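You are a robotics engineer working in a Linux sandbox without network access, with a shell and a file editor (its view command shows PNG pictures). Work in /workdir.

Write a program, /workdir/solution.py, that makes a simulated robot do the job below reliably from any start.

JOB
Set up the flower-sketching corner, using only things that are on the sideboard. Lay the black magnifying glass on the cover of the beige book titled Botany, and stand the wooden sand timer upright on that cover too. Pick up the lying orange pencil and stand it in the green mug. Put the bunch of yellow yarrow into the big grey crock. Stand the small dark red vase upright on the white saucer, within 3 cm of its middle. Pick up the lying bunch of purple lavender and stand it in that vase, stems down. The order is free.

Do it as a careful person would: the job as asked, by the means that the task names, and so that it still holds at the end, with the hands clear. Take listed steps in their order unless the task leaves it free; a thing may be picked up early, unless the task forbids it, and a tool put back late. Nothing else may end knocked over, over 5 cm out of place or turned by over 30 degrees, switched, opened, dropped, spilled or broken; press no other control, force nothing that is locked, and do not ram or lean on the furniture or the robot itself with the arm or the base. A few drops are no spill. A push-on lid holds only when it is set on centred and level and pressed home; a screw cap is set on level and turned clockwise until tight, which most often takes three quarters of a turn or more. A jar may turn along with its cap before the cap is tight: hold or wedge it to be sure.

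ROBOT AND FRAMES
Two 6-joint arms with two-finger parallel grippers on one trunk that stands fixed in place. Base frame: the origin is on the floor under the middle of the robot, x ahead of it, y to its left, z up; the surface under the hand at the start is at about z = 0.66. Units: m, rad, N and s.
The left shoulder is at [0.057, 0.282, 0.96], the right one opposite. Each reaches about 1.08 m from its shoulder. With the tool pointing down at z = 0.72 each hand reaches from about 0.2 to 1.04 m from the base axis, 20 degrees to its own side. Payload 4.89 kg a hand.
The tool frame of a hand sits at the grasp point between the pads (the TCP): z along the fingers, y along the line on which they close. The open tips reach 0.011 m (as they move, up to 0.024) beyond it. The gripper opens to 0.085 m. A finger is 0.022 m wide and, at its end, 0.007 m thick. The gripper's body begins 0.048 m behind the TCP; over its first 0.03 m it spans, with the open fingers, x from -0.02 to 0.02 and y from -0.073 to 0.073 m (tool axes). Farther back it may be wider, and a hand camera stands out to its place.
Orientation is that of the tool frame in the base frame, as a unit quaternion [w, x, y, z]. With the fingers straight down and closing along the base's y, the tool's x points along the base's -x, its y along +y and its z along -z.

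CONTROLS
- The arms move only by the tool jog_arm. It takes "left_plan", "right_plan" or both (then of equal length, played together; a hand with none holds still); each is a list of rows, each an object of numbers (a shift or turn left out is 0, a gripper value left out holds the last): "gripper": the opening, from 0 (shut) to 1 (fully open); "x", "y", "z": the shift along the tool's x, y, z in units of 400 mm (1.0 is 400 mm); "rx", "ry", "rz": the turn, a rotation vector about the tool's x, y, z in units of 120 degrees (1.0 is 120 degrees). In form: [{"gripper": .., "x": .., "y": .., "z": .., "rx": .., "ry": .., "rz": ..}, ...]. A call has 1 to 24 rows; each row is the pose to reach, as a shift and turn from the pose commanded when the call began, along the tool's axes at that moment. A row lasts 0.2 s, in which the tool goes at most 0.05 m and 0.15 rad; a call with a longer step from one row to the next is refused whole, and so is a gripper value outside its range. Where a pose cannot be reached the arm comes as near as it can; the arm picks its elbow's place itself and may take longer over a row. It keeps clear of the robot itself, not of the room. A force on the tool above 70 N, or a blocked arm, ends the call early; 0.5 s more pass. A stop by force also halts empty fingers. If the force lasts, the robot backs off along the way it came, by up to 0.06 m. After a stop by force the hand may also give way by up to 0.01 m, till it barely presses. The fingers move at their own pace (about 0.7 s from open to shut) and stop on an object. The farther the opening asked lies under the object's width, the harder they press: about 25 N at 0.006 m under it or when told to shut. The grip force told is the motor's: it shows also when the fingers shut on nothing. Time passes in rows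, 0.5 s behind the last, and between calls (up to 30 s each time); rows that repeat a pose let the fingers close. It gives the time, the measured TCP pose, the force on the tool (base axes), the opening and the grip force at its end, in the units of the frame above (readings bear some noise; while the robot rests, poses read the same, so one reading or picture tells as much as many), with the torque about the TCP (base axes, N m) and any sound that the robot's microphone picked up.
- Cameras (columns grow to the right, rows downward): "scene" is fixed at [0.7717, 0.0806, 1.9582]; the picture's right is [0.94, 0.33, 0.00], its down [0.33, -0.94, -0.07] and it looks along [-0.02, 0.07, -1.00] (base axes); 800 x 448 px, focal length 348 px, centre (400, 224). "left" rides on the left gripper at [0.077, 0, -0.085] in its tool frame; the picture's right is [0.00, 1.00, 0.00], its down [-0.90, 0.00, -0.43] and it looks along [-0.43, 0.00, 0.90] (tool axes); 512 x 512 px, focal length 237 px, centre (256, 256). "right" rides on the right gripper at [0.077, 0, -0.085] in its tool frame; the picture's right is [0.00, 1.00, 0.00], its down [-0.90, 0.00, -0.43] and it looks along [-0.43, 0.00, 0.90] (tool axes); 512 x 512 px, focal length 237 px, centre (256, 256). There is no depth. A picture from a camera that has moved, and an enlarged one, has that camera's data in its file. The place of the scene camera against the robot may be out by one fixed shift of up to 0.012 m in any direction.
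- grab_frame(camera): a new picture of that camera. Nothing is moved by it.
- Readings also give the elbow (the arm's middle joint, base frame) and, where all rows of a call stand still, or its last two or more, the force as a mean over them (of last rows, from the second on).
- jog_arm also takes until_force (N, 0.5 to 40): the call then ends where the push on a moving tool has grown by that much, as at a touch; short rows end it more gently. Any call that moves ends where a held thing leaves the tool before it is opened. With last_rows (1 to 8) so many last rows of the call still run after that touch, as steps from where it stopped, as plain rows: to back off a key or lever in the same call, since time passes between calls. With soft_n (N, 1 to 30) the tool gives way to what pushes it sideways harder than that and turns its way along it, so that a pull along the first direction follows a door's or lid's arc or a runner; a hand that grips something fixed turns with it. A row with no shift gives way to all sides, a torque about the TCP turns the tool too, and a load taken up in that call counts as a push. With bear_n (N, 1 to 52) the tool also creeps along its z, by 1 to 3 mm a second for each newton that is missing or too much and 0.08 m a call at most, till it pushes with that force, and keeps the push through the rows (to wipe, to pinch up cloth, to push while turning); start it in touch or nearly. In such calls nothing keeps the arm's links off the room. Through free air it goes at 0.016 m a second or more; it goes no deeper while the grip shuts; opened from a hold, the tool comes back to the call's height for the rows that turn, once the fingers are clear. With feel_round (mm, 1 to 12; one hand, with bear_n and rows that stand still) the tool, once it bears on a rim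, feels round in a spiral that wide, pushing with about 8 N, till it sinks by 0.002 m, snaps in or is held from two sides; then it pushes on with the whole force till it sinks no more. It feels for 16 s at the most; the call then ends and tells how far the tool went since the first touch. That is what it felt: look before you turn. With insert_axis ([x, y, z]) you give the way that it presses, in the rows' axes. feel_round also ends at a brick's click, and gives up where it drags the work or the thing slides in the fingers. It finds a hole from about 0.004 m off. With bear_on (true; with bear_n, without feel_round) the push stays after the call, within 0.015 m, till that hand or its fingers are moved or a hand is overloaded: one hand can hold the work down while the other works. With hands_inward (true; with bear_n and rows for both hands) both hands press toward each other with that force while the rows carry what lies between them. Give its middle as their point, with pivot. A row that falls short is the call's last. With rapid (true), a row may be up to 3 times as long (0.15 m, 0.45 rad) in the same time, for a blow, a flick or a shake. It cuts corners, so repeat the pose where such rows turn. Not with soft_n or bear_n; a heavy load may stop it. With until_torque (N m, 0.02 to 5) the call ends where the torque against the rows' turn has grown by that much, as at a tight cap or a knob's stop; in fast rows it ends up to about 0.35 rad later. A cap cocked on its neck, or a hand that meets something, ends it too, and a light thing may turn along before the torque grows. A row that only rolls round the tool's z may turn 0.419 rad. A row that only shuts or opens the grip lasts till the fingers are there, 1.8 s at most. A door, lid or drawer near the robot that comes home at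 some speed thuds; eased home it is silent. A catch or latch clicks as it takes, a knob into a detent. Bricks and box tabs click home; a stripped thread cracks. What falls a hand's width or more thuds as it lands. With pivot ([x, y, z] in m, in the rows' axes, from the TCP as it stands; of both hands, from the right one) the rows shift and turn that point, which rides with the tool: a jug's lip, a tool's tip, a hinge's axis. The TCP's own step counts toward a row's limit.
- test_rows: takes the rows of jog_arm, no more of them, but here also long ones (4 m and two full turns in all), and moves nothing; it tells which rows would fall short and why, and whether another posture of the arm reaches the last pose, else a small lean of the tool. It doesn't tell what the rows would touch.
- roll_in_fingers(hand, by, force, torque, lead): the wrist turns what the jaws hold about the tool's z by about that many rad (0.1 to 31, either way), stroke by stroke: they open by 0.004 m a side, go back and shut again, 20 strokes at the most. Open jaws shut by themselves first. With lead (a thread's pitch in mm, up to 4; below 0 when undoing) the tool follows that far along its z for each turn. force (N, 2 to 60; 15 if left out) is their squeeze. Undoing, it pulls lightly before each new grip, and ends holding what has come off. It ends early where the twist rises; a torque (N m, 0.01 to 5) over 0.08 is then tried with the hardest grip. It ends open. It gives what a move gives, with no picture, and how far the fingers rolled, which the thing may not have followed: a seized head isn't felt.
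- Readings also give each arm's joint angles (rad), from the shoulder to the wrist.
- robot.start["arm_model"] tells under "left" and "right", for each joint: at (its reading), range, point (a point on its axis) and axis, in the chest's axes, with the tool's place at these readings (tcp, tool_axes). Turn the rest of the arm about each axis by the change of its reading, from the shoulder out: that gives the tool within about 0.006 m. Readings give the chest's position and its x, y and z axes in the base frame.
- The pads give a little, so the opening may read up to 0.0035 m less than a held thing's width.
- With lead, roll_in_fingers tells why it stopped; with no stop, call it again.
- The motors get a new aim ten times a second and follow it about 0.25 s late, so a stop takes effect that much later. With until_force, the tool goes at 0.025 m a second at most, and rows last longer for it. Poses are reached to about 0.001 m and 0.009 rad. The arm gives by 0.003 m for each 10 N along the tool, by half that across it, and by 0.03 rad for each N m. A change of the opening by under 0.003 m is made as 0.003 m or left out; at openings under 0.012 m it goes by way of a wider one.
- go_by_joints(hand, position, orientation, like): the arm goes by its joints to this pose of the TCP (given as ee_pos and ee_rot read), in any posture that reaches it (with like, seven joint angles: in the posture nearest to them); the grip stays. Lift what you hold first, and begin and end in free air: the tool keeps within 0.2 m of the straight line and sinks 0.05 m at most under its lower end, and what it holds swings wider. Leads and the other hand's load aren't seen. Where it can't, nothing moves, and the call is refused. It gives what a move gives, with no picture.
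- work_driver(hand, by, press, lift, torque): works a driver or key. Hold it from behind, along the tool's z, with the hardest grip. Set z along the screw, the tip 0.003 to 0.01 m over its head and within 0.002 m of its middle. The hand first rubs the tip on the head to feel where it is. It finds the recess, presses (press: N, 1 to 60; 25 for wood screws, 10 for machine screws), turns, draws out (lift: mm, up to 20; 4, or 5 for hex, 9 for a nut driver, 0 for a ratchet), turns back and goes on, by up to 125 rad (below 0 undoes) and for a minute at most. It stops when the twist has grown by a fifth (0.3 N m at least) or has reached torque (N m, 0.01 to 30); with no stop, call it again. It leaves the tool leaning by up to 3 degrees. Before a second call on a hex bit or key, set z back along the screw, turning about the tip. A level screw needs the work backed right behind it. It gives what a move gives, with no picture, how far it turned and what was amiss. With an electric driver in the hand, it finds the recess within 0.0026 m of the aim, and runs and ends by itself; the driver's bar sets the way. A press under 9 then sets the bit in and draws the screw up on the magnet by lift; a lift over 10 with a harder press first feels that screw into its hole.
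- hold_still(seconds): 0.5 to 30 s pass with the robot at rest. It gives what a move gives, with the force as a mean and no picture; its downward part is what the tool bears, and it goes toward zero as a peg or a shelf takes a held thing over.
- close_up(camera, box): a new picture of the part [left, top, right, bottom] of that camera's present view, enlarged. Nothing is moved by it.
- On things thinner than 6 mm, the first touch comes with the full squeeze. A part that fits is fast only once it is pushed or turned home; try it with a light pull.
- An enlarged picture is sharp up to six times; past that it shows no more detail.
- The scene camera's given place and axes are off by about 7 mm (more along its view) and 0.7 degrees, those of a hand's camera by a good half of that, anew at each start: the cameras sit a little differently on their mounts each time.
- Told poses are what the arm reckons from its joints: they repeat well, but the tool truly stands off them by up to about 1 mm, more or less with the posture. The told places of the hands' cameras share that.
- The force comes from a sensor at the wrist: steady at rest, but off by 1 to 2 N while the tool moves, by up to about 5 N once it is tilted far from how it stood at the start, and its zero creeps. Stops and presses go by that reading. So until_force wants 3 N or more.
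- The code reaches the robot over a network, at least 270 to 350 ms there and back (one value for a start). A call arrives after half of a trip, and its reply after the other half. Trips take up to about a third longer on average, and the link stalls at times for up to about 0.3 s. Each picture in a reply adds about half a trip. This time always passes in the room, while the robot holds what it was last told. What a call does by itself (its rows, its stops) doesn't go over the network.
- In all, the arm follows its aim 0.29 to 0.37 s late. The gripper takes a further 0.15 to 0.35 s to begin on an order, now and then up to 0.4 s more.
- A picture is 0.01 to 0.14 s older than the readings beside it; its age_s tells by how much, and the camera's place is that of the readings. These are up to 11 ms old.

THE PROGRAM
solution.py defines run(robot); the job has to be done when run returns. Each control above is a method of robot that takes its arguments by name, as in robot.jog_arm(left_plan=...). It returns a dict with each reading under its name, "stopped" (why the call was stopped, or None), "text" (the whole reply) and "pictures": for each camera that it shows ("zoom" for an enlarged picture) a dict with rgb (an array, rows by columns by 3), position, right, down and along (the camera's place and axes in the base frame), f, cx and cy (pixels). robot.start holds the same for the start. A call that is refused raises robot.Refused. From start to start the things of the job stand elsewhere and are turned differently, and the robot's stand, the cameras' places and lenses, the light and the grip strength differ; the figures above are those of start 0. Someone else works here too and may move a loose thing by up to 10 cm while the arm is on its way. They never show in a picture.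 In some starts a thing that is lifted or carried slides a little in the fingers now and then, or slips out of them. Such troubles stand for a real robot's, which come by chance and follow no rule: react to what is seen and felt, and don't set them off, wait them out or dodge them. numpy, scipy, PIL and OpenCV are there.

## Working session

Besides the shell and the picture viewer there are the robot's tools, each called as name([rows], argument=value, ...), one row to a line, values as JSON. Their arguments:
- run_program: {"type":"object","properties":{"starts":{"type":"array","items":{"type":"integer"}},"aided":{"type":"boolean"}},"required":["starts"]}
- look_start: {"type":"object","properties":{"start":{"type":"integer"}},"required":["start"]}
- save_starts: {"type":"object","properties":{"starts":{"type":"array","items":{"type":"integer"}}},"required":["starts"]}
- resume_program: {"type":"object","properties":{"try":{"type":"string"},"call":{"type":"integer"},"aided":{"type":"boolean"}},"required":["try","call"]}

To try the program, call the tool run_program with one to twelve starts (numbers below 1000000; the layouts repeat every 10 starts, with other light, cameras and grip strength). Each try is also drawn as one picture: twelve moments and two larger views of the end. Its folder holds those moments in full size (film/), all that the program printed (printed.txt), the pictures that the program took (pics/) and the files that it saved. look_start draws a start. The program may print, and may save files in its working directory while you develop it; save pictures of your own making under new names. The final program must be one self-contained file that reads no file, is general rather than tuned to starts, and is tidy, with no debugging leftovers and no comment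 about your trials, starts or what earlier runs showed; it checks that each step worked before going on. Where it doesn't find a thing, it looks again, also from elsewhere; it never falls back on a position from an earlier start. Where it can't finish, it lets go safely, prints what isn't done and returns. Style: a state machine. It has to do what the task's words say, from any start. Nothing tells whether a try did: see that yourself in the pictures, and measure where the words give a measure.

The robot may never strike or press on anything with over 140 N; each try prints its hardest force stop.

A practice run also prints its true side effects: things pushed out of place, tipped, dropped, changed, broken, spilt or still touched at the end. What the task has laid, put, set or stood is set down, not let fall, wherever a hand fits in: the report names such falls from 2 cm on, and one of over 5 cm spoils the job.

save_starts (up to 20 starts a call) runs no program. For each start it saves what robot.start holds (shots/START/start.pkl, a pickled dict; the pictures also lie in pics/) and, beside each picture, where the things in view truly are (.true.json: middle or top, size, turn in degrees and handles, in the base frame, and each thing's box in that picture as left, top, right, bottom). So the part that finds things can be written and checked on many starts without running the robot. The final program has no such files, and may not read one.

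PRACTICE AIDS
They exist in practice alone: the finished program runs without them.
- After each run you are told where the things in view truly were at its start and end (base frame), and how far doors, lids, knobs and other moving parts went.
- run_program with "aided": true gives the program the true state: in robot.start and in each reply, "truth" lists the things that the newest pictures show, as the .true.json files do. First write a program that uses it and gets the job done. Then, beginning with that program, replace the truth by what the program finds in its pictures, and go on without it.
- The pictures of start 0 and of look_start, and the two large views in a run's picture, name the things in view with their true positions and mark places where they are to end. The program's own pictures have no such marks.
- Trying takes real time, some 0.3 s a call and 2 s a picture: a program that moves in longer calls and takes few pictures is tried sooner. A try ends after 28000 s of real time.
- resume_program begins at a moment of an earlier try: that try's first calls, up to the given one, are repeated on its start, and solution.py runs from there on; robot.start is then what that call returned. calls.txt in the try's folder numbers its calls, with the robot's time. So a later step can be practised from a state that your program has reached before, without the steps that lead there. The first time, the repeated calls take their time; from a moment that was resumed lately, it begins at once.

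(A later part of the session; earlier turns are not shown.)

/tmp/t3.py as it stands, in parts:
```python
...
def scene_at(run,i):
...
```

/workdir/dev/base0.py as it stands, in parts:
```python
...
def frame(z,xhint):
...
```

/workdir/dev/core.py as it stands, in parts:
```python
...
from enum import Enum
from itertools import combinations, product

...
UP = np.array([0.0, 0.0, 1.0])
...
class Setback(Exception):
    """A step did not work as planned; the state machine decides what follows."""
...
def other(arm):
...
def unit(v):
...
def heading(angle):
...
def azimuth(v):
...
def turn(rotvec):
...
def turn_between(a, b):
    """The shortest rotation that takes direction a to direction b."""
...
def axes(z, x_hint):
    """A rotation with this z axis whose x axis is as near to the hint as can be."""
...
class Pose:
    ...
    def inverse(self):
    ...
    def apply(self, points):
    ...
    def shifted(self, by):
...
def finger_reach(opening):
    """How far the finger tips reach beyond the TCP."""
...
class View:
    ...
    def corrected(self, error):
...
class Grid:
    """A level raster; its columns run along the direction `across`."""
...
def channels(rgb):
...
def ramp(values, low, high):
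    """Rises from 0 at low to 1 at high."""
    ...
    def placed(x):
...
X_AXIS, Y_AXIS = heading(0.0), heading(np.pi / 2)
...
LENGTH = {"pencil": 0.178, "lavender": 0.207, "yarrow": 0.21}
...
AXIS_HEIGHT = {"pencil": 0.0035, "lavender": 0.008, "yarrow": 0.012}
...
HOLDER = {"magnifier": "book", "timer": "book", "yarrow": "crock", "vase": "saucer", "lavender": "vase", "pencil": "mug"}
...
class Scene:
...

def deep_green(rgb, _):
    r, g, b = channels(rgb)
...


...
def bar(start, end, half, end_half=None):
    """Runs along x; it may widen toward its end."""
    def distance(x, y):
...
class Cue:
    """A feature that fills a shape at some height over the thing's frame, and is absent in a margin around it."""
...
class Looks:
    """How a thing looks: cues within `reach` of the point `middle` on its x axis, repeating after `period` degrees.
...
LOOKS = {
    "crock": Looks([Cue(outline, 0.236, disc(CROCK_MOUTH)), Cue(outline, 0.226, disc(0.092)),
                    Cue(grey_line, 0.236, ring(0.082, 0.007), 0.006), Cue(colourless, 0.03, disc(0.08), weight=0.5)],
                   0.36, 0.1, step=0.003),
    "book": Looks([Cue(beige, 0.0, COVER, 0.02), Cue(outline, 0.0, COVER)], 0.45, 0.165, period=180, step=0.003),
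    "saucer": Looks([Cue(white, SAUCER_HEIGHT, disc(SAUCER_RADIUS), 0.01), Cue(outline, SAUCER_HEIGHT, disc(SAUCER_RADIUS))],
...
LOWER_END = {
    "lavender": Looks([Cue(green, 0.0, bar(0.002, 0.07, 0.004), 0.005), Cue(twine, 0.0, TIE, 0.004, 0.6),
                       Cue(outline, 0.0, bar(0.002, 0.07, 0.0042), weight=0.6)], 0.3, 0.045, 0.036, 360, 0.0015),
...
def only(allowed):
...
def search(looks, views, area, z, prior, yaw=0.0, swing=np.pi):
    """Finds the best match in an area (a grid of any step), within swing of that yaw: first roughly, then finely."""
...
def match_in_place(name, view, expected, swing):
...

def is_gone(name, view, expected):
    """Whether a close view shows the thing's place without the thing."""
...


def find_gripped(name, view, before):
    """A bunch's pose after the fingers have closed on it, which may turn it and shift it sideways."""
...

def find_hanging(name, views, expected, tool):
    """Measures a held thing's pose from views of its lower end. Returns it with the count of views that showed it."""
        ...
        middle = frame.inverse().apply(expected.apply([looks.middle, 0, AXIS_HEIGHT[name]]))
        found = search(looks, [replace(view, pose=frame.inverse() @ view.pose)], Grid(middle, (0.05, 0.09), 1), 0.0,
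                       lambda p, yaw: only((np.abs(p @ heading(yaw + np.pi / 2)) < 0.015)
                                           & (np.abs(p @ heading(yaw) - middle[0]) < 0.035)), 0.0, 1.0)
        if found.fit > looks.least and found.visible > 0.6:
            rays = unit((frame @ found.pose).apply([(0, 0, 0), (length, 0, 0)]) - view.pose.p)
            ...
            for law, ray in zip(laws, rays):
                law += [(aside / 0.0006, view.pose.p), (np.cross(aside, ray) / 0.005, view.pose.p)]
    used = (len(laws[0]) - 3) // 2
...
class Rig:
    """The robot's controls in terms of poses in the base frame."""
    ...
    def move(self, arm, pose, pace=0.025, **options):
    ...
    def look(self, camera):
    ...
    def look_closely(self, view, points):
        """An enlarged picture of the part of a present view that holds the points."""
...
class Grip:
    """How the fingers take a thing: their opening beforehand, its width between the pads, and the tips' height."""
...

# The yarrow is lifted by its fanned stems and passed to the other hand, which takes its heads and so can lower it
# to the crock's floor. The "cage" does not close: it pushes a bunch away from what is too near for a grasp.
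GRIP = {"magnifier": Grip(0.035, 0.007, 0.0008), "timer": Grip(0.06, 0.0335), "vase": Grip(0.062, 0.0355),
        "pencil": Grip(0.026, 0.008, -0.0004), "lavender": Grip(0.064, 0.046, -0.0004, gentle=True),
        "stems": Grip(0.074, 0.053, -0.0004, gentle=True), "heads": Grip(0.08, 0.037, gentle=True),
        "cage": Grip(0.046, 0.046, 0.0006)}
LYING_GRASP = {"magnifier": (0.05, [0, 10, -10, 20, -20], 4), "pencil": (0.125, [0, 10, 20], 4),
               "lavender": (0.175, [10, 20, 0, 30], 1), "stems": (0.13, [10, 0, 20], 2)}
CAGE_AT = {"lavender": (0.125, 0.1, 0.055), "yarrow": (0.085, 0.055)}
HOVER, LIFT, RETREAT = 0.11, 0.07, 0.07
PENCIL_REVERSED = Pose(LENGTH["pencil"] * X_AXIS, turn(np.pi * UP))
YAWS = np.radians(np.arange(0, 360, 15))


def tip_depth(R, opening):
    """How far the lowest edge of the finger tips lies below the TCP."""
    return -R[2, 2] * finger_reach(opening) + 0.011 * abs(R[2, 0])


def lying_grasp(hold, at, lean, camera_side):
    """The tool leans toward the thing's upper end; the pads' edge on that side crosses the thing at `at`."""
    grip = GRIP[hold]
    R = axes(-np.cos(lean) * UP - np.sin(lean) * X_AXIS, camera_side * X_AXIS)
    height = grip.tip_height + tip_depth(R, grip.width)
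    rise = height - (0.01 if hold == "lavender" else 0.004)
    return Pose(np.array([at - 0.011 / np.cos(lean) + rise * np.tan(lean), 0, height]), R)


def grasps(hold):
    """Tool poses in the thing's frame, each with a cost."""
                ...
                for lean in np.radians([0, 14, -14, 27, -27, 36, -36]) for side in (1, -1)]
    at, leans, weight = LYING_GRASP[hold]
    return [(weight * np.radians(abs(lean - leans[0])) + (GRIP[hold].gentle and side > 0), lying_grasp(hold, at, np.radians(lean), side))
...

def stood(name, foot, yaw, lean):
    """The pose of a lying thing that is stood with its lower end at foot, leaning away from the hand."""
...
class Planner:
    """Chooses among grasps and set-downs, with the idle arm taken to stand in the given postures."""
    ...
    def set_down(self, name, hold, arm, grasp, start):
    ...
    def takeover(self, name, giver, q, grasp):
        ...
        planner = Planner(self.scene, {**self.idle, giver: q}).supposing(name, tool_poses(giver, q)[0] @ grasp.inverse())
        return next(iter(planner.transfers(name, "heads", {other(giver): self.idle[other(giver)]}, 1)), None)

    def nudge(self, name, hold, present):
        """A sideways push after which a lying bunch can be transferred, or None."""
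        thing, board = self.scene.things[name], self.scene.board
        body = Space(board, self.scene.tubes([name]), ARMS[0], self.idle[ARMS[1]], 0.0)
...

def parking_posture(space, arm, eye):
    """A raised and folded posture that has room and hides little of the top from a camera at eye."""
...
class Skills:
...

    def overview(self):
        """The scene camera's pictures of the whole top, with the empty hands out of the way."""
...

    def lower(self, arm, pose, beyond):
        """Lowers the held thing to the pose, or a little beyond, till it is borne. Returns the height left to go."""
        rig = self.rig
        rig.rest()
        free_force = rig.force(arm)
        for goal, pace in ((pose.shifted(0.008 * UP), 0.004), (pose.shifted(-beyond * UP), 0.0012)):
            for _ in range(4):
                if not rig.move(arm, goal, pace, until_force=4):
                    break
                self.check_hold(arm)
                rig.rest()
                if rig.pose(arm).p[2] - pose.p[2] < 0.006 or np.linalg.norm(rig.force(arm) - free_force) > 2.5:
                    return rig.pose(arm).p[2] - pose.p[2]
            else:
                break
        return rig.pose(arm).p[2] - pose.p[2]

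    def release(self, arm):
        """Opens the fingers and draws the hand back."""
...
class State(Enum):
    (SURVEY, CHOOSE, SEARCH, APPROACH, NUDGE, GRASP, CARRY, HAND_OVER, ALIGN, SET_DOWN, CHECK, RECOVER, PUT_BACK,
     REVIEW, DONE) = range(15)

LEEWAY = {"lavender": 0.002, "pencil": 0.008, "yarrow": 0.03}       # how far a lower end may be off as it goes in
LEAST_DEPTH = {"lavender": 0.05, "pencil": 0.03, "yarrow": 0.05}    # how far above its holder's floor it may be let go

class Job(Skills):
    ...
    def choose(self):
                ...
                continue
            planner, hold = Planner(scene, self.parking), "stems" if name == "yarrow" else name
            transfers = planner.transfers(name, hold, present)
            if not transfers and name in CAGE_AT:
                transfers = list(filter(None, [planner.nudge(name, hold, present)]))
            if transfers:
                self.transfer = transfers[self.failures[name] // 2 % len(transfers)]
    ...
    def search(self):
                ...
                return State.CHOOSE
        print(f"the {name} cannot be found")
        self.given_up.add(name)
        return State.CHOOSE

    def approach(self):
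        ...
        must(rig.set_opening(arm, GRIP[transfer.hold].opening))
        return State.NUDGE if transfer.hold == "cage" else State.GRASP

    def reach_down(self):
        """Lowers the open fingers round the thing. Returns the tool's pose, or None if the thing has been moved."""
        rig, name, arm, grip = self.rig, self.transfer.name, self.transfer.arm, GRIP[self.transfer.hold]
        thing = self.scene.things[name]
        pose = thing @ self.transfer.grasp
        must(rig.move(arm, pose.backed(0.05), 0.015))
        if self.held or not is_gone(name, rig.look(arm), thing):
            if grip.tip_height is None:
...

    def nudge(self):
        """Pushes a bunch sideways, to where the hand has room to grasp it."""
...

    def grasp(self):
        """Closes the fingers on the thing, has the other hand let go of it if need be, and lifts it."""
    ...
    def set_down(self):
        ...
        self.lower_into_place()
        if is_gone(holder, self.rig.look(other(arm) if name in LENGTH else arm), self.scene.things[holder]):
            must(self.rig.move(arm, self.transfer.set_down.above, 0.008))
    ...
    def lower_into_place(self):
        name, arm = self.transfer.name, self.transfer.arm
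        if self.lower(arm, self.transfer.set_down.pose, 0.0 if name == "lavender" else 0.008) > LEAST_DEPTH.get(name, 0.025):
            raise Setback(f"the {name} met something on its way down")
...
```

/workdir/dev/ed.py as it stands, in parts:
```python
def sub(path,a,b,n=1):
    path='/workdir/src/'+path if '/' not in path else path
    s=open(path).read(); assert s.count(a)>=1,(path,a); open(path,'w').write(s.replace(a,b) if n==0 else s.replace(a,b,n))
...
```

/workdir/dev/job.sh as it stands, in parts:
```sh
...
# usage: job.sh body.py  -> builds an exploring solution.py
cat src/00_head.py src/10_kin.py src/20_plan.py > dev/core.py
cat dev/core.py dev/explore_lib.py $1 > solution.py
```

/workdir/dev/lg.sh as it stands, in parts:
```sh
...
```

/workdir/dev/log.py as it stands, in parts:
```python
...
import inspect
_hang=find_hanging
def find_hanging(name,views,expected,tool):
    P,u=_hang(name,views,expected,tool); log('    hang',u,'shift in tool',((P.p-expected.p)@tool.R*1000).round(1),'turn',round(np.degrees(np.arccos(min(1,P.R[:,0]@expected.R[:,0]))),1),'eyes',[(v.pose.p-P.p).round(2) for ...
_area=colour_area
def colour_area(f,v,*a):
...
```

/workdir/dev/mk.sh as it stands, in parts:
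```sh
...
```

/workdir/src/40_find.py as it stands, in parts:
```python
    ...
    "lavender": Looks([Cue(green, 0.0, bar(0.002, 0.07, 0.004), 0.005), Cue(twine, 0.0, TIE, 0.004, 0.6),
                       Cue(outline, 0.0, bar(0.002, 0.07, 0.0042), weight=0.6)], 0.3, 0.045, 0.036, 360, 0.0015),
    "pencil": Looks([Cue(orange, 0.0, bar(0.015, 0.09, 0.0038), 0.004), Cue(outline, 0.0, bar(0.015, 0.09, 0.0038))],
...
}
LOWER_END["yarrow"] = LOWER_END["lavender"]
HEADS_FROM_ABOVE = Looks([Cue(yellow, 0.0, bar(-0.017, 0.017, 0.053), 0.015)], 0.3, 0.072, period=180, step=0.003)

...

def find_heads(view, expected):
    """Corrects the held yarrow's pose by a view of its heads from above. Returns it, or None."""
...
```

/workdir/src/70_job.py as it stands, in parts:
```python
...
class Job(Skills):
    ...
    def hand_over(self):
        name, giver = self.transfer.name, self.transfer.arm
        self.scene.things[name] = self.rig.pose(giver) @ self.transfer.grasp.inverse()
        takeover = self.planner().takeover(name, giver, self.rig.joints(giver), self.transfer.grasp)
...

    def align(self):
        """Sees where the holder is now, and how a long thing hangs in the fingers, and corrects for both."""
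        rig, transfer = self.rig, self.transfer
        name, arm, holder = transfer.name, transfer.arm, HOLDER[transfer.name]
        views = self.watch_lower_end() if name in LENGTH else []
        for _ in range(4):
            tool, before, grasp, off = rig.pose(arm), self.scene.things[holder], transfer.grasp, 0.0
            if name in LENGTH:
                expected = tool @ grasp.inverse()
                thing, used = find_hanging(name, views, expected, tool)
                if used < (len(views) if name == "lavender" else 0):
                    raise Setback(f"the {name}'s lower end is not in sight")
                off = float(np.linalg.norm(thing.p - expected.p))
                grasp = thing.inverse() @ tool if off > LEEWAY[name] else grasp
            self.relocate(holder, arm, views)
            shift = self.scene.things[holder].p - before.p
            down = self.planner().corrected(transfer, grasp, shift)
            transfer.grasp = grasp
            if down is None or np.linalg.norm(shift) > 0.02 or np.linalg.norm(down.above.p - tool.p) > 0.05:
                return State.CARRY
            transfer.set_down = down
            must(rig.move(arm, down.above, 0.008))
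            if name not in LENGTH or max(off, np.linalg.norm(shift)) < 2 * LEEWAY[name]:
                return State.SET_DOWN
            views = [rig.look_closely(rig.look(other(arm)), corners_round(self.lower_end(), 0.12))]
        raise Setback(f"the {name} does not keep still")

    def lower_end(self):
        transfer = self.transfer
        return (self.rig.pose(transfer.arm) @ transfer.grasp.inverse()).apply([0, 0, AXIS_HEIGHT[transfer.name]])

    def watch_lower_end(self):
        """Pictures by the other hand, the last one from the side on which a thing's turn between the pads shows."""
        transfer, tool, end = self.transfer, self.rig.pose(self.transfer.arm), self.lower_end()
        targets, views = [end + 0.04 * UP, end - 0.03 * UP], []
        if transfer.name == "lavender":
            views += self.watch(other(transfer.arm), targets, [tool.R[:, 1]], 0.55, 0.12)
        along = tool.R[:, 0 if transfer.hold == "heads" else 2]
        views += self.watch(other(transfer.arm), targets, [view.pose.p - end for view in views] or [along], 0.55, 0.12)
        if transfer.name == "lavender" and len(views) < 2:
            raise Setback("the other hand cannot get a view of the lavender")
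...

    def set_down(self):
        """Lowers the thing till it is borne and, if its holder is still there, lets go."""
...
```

View /workdir/dev/o.png

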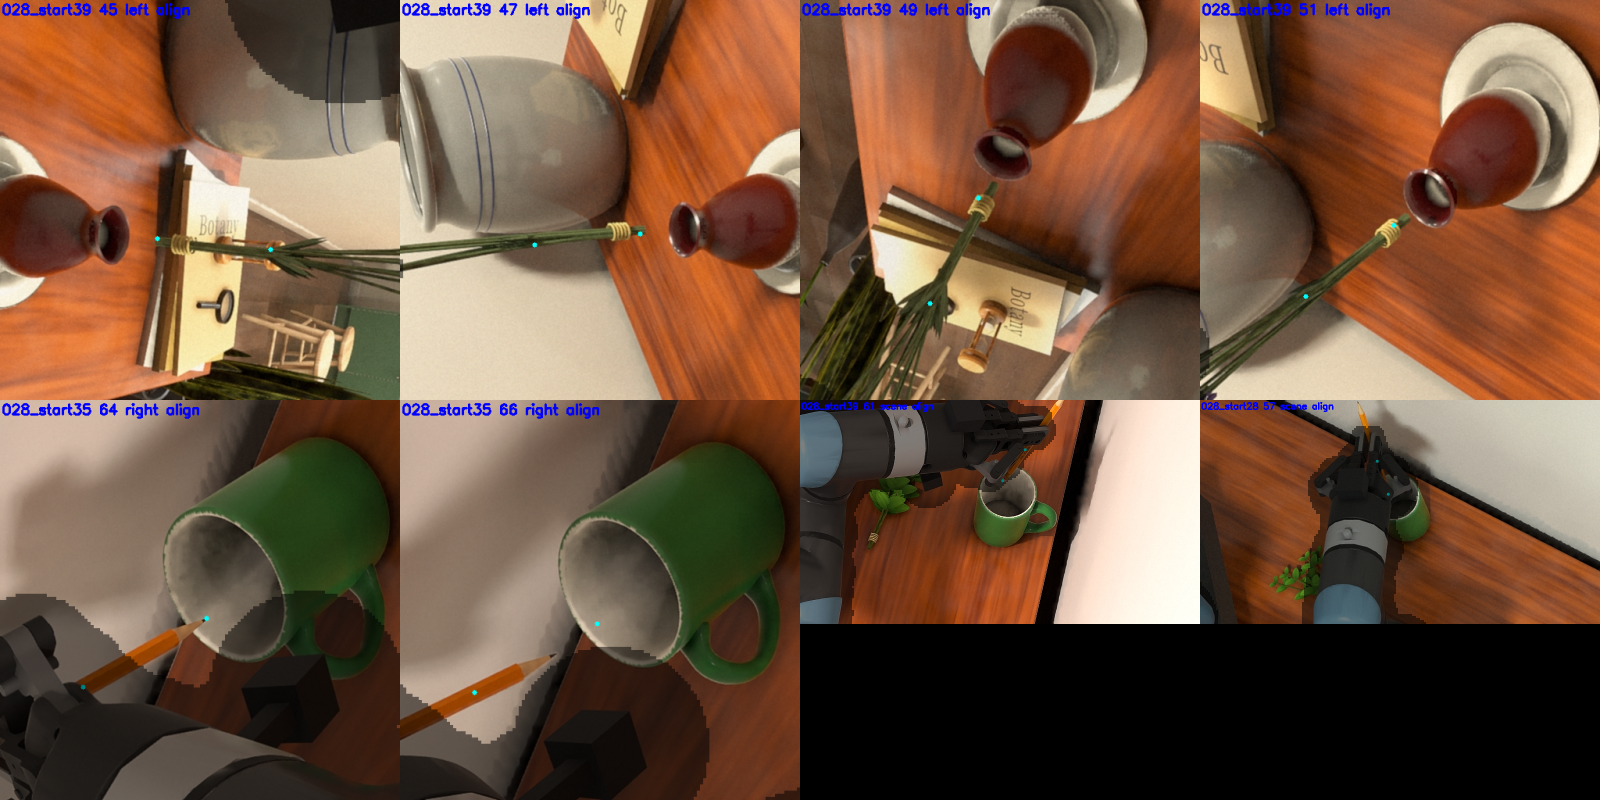

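```bash
cd /workdir && python - <<'E'
exec(open('/workdir/dev/ed.py').read())
G='60_grasp.py'
between(G,"# The yarrow is lifted by","HOVER, LIFT, RETREAT",'''# The yarrow is lifted by its fanned stems and passed to the other hand, which takes its heads and so can lower it
# to the crock's floor.
GRIP = {"magnifier": Grip(0.035, 0.007, 0.0008), "timer": Grip(0.06, 0.0335), "vase": Grip(0.062, 0.0355),
        "pencil": Grip(0.026, 0.008, -0.0004), "lavender": Grip(0.064, 0.046, -0.0004, gentle=True),
        "stems": Grip(0.074, 0.053, -0.0004, gentle=True), "heads": Grip(0.08, 0.037, gentle=True)}
# Where along a lying thing the pads go, and the cost of each lean of the tool toward its upper end (degrees).
LYING_GRASP = {"magnifier": (0.05, {0: 0.0, 10: 0.7, -10: 0.7, 20: 1.4, -20: 1.4, 35: 3.0, -35: 3.0}),
               "pencil": (0.125, {0: 0.0, 10: 0.7, 20: 1.4, -10: 2.0}),
               "lavender": (0.175, {10: 0.0, 20: 0.2, 0: 0.2, 30: 0.4, -10: 2.0}),
               "stems": (0.13, {10: 0.0, 0: 0.4, 20: 0.4})}
SIDE_LEANS = {0: 0.0, 5: 1.5, -5: 1.5, 9: 3.0, -9: 3.0}
''')
between(G,"def tip_depth(","def grasps(",'''def tip_depth(R, opening):
    """How far the lowest edge of the finger tips lies below the TCP."""
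    return -R[2, 2] * finger_reach(opening) + 0.011 * abs(R[2, 0]) + (opening / 2 + 0.006) * abs(R[2, 1])


def lying_grasp(hold, at, lean, side_lean, camera_side):
    """The tool leans toward the thing's upper end; the pads' edge on that side crosses the thing at `at`."""
    grip = GRIP[hold]
    R = turn(side_lean * X_AXIS) @ axes(-np.cos(lean) * UP - np.sin(lean) * X_AXIS, camera_side * X_AXIS)
    contact = np.array([at - 0.011 / np.cos(lean), 0, 0.01 if hold == "lavender" else 0.004])
    return Pose(contact + R[:, 2] / R[2, 2] * (grip.tip_height + tip_depth(R, grip.width) - contact[2]), R)


''')
between(G,"    at, leans, weight = LYING_GRASP[hold]","def stood(",'''    at, leans = LYING_GRASP[hold]
    return [(leans[lean] + SIDE_LEANS[aside] + (GRIP[hold].gentle and side > 0), lying_grasp(hold, at, *np.radians([lean, aside]), side))
            for lean, aside, side in product(leans, SIDE_LEANS, (1, -1))]


''')
between(G,"    def nudge(self","def parking_posture(","\n")
sub(G,"1)), None)\n\n\n\ndef","1)), None)\n\n\ndef") if "1)), None)\n\n\n\ndef" in open('/workdir/src/'+G).read() else None
J='70_job.py'
sub(J,"APPROACH, NUDGE, GRASP, CARRY, HAND_OVER, ALIGN, SET_DOWN, CHECK, RECOVER, PUT_BACK,\n     REVIEW, DONE) = range(15)","APPROACH, GRASP, CARRY, HAND_OVER, ALIGN, SET_DOWN, CHECK, RECOVER, PUT_BACK, REVIEW,\n     DONE) = range(14)")
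sub(J,'''            planner, hold = Planner(scene, self.parking), "stems" if name == "yarrow" else name
            transfers = planner.transfers(name, hold, present)
            if not transfers and name in CAGE_AT:
                transfers = list(filter(None, [planner.nudge(name, hold, present)]))
''','''            transfers = Planner(scene, self.parking).transfers(name, "stems" if name == "yarrow" else name, present)
''')
sub(J,'return State.NUDGE if transfer.hold == "cage" else State.GRASP','return State.GRASP')
between(J,"    def nudge(self):","    def grasp(self):","")
sub(J,'''        print(f"the {name} cannot be found")
        self.given_up.add(name)
        return State.CHOOSE''','''        if name in LENGTH and HOLDER[name] in scene.things and self.is_in_place(name, None):
            scene.things[name] = scene.things[HOLDER[name]]
            scene.placed.add(name)
        else:
            print(f"the {name} cannot be found")
            self.given_up.add(name)
        return State.CHOOSE''')
sub(J,'''        if is_gone(holder, self.rig.look(other(arm) if name in LENGTH else arm), self.scene.things[holder]):''',
'''        if self.has_gone(holder, other(arm) if name in LENGTH else arm):''')
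sub(J,"not is_gone(name, rig.look(arm), thing)","not self.has_gone(name, arm)",0)
sub(J,'''        thing = self.scene.things[name]
        pose = thing @ self.transfer.grasp
''','''        pose = self.scene.things[name] @ self.transfer.grasp
''')
sub(J,"Returns the tool's pose, or None if the thing has been moved.","Returns the tool's pose.")
sub(J,'''self.lower(arm, self.transfer.set_down.pose, 0.0 if name == "lavender" else 0.008)''','''self.lower(arm, self.transfer.set_down.pose, BEYOND.get(name, 0.008))''')
sub(J,'''LEAST_DEPTH = {''','''BEYOND = {"lavender": 0.003, "pencil": 0.016, "yarrow": 0.012}      # how far below its holder's floor it is felt for
LEAST_DEPTH = {''')
C='65_crew.py'
sub(C,'''    def overview(self):''','''    def has_gone(self, name, arm):
        """Whether the thing's place shows without it, to this hand's camera or else to the scene camera."""
        pose = self.scene.things[name]
        for view in islice(self.glimpses(arm, pose.p), 2):
            found = match_in_place(name, view, pose, 0.1)
            if found.visible > 0.3:
                return found.fit < 0.6 * LOOKS[name].least
        return False

    def overview(self):''')
between(C,"    def lower(self","    def release(self",'''    def lower(self, arm, pose, beyond):
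        """Lowers the held thing to the pose, or a little beyond, till it is borne. Returns the height left to go.

        The force reading wavers while the arm moves, so an early stop counts only if it comes twice at one height.
        """
        rig, limit, last = self.rig, 4.0, np.inf
        for goal, pace in ((pose.shifted(0.008 * UP), 0.004), (pose.shifted(-beyond * UP), 0.0012)):
            while rig.move(arm, goal, pace, until_force=limit):
                self.check_hold(arm)
                left = rig.pose(arm).p[2] - pose.p[2]
                if left < 0.003 or last - left < 0.002:
                    return left
                limit, last = min(limit + 1.0, 7.0), left
        return rig.pose(arm).p[2] - pose.p[2]

''')
sub('00_head.py',"import combinations, product","import combinations, islice, product")
F='40_find.py'
between(F,"def is_gone(","def find_gripped(","")
sub(F,'''def deep_green(rgb, _):''','''def stem_green(rgb, _):
    r, g, b = channels(rgb)
    return ramp(g / (r + 2), 0.88, 1.0) * ramp((g - b) / (g + 10), 0.12, 0.25) * ramp(g, 190, 140)


def deep_green(rgb, _):''')
sub(F,'''"lavender": Looks([Cue(green, 0.0, bar(0.002, 0.07, 0.004), 0.005)''','''"lavender": Looks([Cue(stem_green, 0.0, bar(0.002, 0.07, 0.004), 0.005)''')
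sub(F,'''        found = search(looks, [replace(view, pose=frame.inverse() @ view.pose)], Grid(middle, (0.05, 0.09), 1), 0.0,
                       lambda p, yaw: only((np.abs(p @ heading(yaw + np.pi / 2)) < 0.015)
                                           & (np.abs(p @ heading(yaw) - middle[0]) < 0.035)), 0.0, 1.0)
        if found.fit > looks.least and found.visible > 0.6:''','''        found = search(looks, [replace(view, pose=frame.inverse() @ view.pose)], Grid(middle, (0.05, 0.09), 1), 0.0,
                       hanging_from_origin(-middle[0]), 0.0, 1.0)
        if found.fit > looks.least and found.visible > 0.5:''')
sub(F,'''def find_hanging(''','''def hanging_from_origin(distance):
    """A prior for a place on a thing that may have turned about the origin, and slid a little from that distance."""
    def prior(points, yaw):
        slid = np.abs(points @ heading(yaw) + distance)
        return only((np.abs(points @ heading(yaw + np.pi / 2)) < 0.015) & (slid < 0.035)) - 4 * slid
    return prior


def find_hanging(''')
sub(F,"(np.cross(aside, ray) / 0.005, view.pose.p)","(np.cross(aside, ray) / (0.005 if name == \"lavender\" else 0.03), view.pose.p)")
E
bash dev/mk.sh; grep -n "nudge\|cage\|CAGE\|is_gone" dev/core.py; cat > /tmp/t5.py <<'E'
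exec(open('/workdir/dev/ds.py').read())
import core
_s=core.search; out=[]
def s(*a,**k):
    f=_s(*a,**k); out.append(f'{f.fit:.2f}/{f.visible:.1f} x{f.pose.p[0]*1000:.0f} y{f.pose.p[1]*1000:.0f}'); return f
core.search=s
for run in sorted(glob.glob('/workdir/runs/028_*')):
    R=dataset(run.split('/')[-1]); line=run[-2:]
    for name in ('yarrow','lavender','pencil'):
        out.clear()
        for i,r in enumerate(R):
            if r['state']=='align' and r['name']==name and r['camera']==other(r['arm']) and r['picture']['f']>260:
                tool=Rig(type('R',(),{'start':r['reading']})).pose(r['arm']); e=tool@Pose(*r['grasp']).inverse()
                find_hanging(name,[V(r)],e,tool)
        line+=' |'+name[0]+' '+', '.join(out)
    print(line)
E
python /tmp/t5.py
```

```text
20 |y 0.56/1.0 x-190 y6 |l 0.46/1.0 x-170 y4, 0.48/1.0 x-166 y-9, 0.46/1.0 x-167 y0 |p 0.78/0.8 x-117 y0
23 |y 0.58/1.0 x-193 y6 |l 0.49/1.0 x-175 y1, 0.48/1.0 x-173 y3, 0.48/1.0 x-173 y0 |p 0.82/1.0 x-118 y0
26 |y 0.56/1.0 x-188 y-1 |l 0.44/1.0 x-178 y1, 0.52/1.0 x-176 y5, 0.52/1.0 x-176 y-0 |p 0.82/0.9 x-121 y1
28 |y 0.64/1.0 x-194 y-16 |l  |p 
31 |y 0.60/1.0 x-185 y-1 |l 0.48/1.0 x-172 y6, 0.50/1.0 x-170 y-11, 0.50/1.0 x-169 y-0 |p 0.73/0.9 x-126 y0
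32 |y 0.54/1.0 x-192 y3 |l 0.41/1.0 x-171 y-2, 0.52/1.0 x-171 y-4, 0.44/1.0 x-173 y-1, 0.44/1.0 x-174 y-0 |p 0.70/1.0 x-115 y-1
34 |y 0.58/1.0 x-192 y-7 |l 0.45/1.0 x-171 y-1, 0.50/1.0 x-171 y-3, 0.42/1.0 x-172 y-0, 0.52/1.0 x-171 y1 |p 0.77/1.0 x-118 y-1
35 |y 0.44/1.0 x-195 y3 |l 0.42/1.0 x-169 y4, 0.49/1.0 x-165 y-9, 0.49/1.0 x-166 y-0 |p 0.63/0.4 x-119 y-2, 0.55/0.9 x-136 y2
37 |y 0.52/1.0 x-189 y-3 |l 0.45/1.0 x-168 y5, 0.45/1.0 x-165 y5, 0.46/1.0 x-167 y1 |p 0.77/0.9 x-127 y-2
39 |y 0.46/1.0 x-186 y-1 |l 0.28/1.0 x-171 y-2, 0.51/1.0 x-171 y-4, 0.33/1.0 x-171 y6, 0.45/1.0 x-169 y0, 0.49/1.0 x-172 y0 |p 
```

```bash
cd /workdir && python - <<'E'
exec(open('/workdir/dev/ed.py').read())
F='40_find.py'
between(F,"def find_hanging(","def find_heads(",'''def sight_lower_end(name, view, expected, tool):
    """The lines of sight (eye, rays) to the two LOWER_POINTS of a held thing, or None if the view does not show them."""
    looks, axis = LOWER_END[name], expected.R[:, 0]
    end = expected.apply(AXIS_HEIGHT[name] * UP)
    held_at = end + axis * ((tool.p - end) @ axis)
    frame = Pose(held_at, axes(axis, view.pose.p - held_at) @ axes(X_AXIS, UP))
    middle = frame.inverse().apply(end + looks.middle * axis)
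    found = search(looks, [replace(view, pose=frame.inverse() @ view.pose)], Grid(middle, (0.05, 0.09), 1), 0.0,
                   hanging_from_origin(-middle[0]), 0.0, 1.0)
    if found.fit > looks.least and found.visible > 0.5:
        return view.pose.p, unit((frame @ found.pose).apply(LOWER_POINTS) - view.pose.p)
    return None


def hanging_pose(name, sights, expected, tool):
    """A held thing's pose that agrees best with the lines of sight and with how the pads let it move."""
    points = expected.apply(LOWER_POINTS + AXIS_HEIGHT[name] * UP)
    laws = [[(way / spread, point) for way, spread in zip(tool.R.T, (0.02, 0.005, 0.03))] for point in points]
    for eye, rays in sights:
        aside = unit(np.cross(*rays))
        for law, ray in zip(laws, rays):
            law += [(aside / 0.0006, eye), (np.cross(aside, ray) / (0.005 if name == "lavender" else 0.03), eye)]
    end, upper = (np.linalg.lstsq([way for way, _ in law], [way @ point for way, point in law], rcond=None)[0] for law in laws)
    R = turn_between(expected.R[:, 0], unit(upper - end)) @ expected.R
    return Pose(end - AXIS_HEIGHT[name] * R[:, 2], R)


''')
sub(F,"weight=0.6)], 0.3, 0.045, 0.036, 360, 0.0015)","weight=0.6)], 0.27, 0.045, 0.036, 360, 0.0015)")
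sub(F,'''HEADS_FROM_ABOVE =''','''LOWER_POINTS = np.array([(0.0, 0.0, 0.0), (0.07, 0.0, 0.0)])
HEADS_FROM_ABOVE =''')
J='70_job.py'
between(J,"    def align(self):","    def set_down(self):",'''    def align(self):
        """Sees where the holder is now, and how a long thing hangs in the fingers, and corrects for both."""
        rig, transfer = self.rig, self.transfer
        name, arm, holder = transfer.name, transfer.arm, HOLDER[transfer.name]
        views, sights = self.watch_lower_end() if name in LENGTH else ([], [])
        for _ in range(4):
            tool, before, grasp, off = rig.pose(arm), self.scene.things[holder], transfer.grasp, 0.0
            if sights:
                thing = hanging_pose(name, sights, self.held_pose(), tool)
                off = float(np.linalg.norm(thing.p - self.held_pose().p))
                grasp = thing.inverse() @ tool if off > LEEWAY[name] else grasp
            self.relocate(holder, arm, views)
            shift = self.scene.things[holder].p - before.p
            down = self.planner().corrected(transfer, grasp, shift)
            transfer.grasp = grasp
            if down is None or np.linalg.norm(shift) > 0.02 or np.linalg.norm(down.above.p - tool.p) > 0.05:
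                return State.CARRY
            transfer.set_down = down
            must(rig.move(arm, down.above, 0.008))
            if not sights or max(off, np.linalg.norm(shift)) < 2 * LEEWAY[name]:
                return State.SET_DOWN
            views = [rig.look_closely(rig.look(other(arm)), corners_round(self.held_pose().p, 0.12))]
            sights = self.sights(views)
        raise Setback(f"the {name} does not keep still")

    def held_pose(self):
        return self.rig.pose(self.transfer.arm) @ self.transfer.grasp.inverse()

    def sights(self, views):
        name, tool = self.transfer.name, self.rig.pose(self.transfer.arm)
        return list(filter(None, (sight_lower_end(name, view, self.held_pose(), tool) for view in views)))

    def watch_lower_end(self):
        """Pictures by the other hand and what they show: across the pads, and for the lavender from a second side."""
        name, arm, tool = self.transfer.name, self.transfer.arm, self.rig.pose(self.transfer.arm)
        end = self.held_pose().apply(AXIS_HEIGHT[name] * UP)
        needed = 2 if name == "lavender" else 1
        first = tool.R[:, {"yarrow": 0, "lavender": 1, "pencil": 2}[name]]
        views, sights = [], []
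        for _ in range(2 * needed):
            avoided = [view.pose.p - end for view in views] or [first]
            new = self.watch(other(arm), [end + 0.04 * UP, end - 0.03 * UP], avoided, 0.55, 0.12)
            views, sights = views + new, sights + self.sights(new)
            if len(sights) >= needed or not new:
                break
        if name == "lavender" and len(sights) < needed:
            raise Setback("the other hand cannot see the lavender's stems")
        self.check_hold(arm)
        return views, sights

''')
sub(J,"self.scene.things[name] = self.rig.pose(giver) @ self.transfer.grasp.inverse()","self.scene.things[name] = self.held_pose()")
L='/workdir/dev/log.py'
between(L,"_hang=find_hanging","_area=colour_area",'''_hang=hanging_pose
def hanging_pose(name,sights,expected,tool):
    P=_hang(name,sights,expected,tool); log('    hang',len(sights),'shift in tool',((P.p-expected.p)@tool.R*1000).round(1),'turn',round(np.degrees(np.arccos(min(1,P.R[:,0]@expected.R[:,0]))),1),'eyes',[(round(np.degrees(azimuth(e-P.p))),round(np.linalg.norm(e-P.p),2)) for e,_ in sights]); return P
''')
E
bash dev/mk.sh; cat > /tmp/t6.py <<'E'
exec(open('/tmp/t3.py').read().split("if __name__")[0])
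for s in (20,31,32,23,34,35,26,37,28,39):
    sc,park,R=scene_at(f'028_start{s}',13); T=sc.things; t0=time.time(); line=f'{s}'
    def show(ts): return ' '.join(f"{t.arm[0]}{t.cost:.1f}/{np.degrees(np.arcsin(-t.grasp.R[0,2])):.0f}/{np.degrees(np.arcsin(t.grasp.R[1,2])):.0f}" for t in ts[:2])
    for name in HOLDER:
        ts=Planner(sc,park).transfers(name,'stems' if name=='yarrow' else name,park); line+=f' |{name[:3]} '+show(ts)
        if ts: T[name]=ts[0].set_down.pose@ts[0].grasp.inverse(); sc.placed.add(name)
    print(line,round(time.time()-t0,1))
E
python /tmp/t6.py
```

```text
20 |mag r1.3/-0/0 r1.7/-0/0 |tim r1.7/-19/5 r1.8/-17/10 |yar l1.6/10/0 l1.8/20/0 |vas l0.6/-0/0 l0.6/-0/0 |lav l2.5/10/0 l2.7/20/0 |pen l3.5/10/0 l3.7/20/0 17.9
31 |mag r1.3/-0/0 r1.6/-0/0 |tim r1.0/-0/0 r1.0/-0/0 |yar l1.4/10/0 l1.6/20/0 |vas r1.6/-19/-5 r1.6/-0/0 |lav l3.2/10/0 l3.5/20/0 |pen r3.1/-0/0 r3.2/-0/0 2.9
32 |mag r1.1/-0/0 r1.7/10/0 |tim r1.4/-0/0 r1.4/-17/10 |yar l1.4/10/0 l1.7/20/0 |vas l0.7/-0/0 l0.7/-0/0 |lav l1.5/20/0 l1.6/10/0 |pen l2.9/-0/0 r3.1/-0/0 11.7
23 |mag r1.1/-0/0 r1.6/-0/0 |tim r0.8/-0/0 r0.8/-0/0 |yar l1.4/10/0 l1.7/20/0 |vas r1.7/-17/10 r1.7/-19/5 |lav r2.6/20/0 r2.8/10/0 |pen l2.8/-0/0 r3.1/-0/0 10.7
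34 |mag r1.1/-0/0 r1.5/-0/0 |tim r2.5/-0/0 r2.5/-38/-10 |yar l1.5/10/0 l1.7/20/0 |vas r0.8/-0/0 r0.8/-0/0 |lav l1.5/20/0 l1.7/30/0 |pen l3.6/10/0 l3.7/20/0 3.2
35 |mag r1.3/-0/0 r1.9/-10/0 |tim r1.4/-0/0 r1.5/-0/0 |yar l1.6/10/0 l1.9/20/0 |vas r0.6/-0/0 r0.6/-0/0 |lav l1.9/10/0 l2.0/20/0 |pen l3.3/-0/0 l3.3/-0/0 10.6
26 |mag r1.3/-0/0 r1.4/-0/0 |tim r1.5/-14/14 r1.5/-17/10 |yar l1.9/10/0 l2.1/20/0 |vas r0.9/-0/0 r1.0/-0/0 |lav r2.0/20/0 l2.2/20/0 |pen l3.6/20/0 l3.7/10/0 3.2
37 |mag r1.1/-0/0 r1.5/-0/0 |tim r1.0/-0/0 r1.0/-0/0 |yar l1.4/10/0 l1.7/20/0 |vas r1.2/-0/0 r1.2/-0/0 |lav r2.4/20/0 r2.7/10/0 |pen l3.2/10/0 l3.5/-0/0 10.9
28 |mag r0.9/-0/0 r1.1/-0/0 |tim r3.9/-19/-5 r4.3/-17/-10 |yar l1.4/10/0 l1.7/20/0 |vas l0.9/-0/0 l0.9/-0/0 |lav r7.8/-0/5 r7.8/-10/5 |pen r3.1/-0/0 r3.2/-0/0 2.1
39 |mag r1.4/-0/0 r1.5/-0/0 |tim r0.8/-0/0 r0.8/-0/0 |yar l1.4/10/0 l1.6/20/0 |vas l1.4/-20/-0 r1.4/-0/0 |lav r1.7/20/0 r1.9/30/0 |pen r3.1/-0/0 r3.2/-0/0 2.9
```

```bash
cd /workdir && bash dev/mk.sh dev/truth.py dev/log.py; cat > dev/sum.sh <<'E'
#!/bin/bash
# one paragraph per start of a batch
for d in /workdir/runs/$1_*; do r=$(basename $d); echo -n "${r#*start}: "; W=400 /workdir/dev/lg.sh $r | grep -e SAY -e 'ODD' -e 'hang ' -e ' lower ' -e 'holds' -e Traceback | grep -v 'row 1 .*left the tool' | sed -E -e 's/^ ?[0-9.]+ (lower|hang)/\1/' -e 's/lower \(\(([-0-9.]+)\).*/L\1/' -e 's/hang ([0-9]) shift in tool \[ ?([^]]*)\] turn ([0-9.]+) eyes.*/H\1[\2]\3/' -e "s/jog_arm //" -e 's/stopped in row/row/' -e 's/; the commanded.*//' -e 's/the held thing left the tool/LEFT/' | cut -c1-90 | tr '\n' ' '; echo; done
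E
chmod +x dev/sum.sh; dev/sum.sh 028 | head -3
```

```text
20: L0.0001 L0.0062 H1[-8.8 -0. -1.8]3.8 L0.0319 L-0.0011 H2[-2.7 -3.1 7.5]3.3 H1[0.9 -0. 0.1]0.2 L0.0036 H1[5.9 0.2 1. ]0.2 L0.0032 
23: L0.0002 L-0.0005  201.6 ODD 86 ['row 10 (left hand): LEFT']  204.6 SAY carry: row 10 (left hand): LEFT  208.4 holds (False, 0.0441, 0.1) H1[-8.6 0.1 -1.8]3.7 L0.017 L0.0 H2[3.7 -1.2 4.6]1.0 H1[-0.1 -0. 0.1]0.2 L0.0017 H1[-3.6 -0.2 0.1]0.2 L-0.0034 
26: L0.0001 L-0.0016 H1[-2.2 -0.3 -10.8]4.5 L-0.0069 L-0.0022 H2[4.1 -0.6 7.1]1.6 H1[1.2 0.1 -0. ]0.7 L0.0037 H1[0. 0. 0.9]0.2 L0.0021 
```

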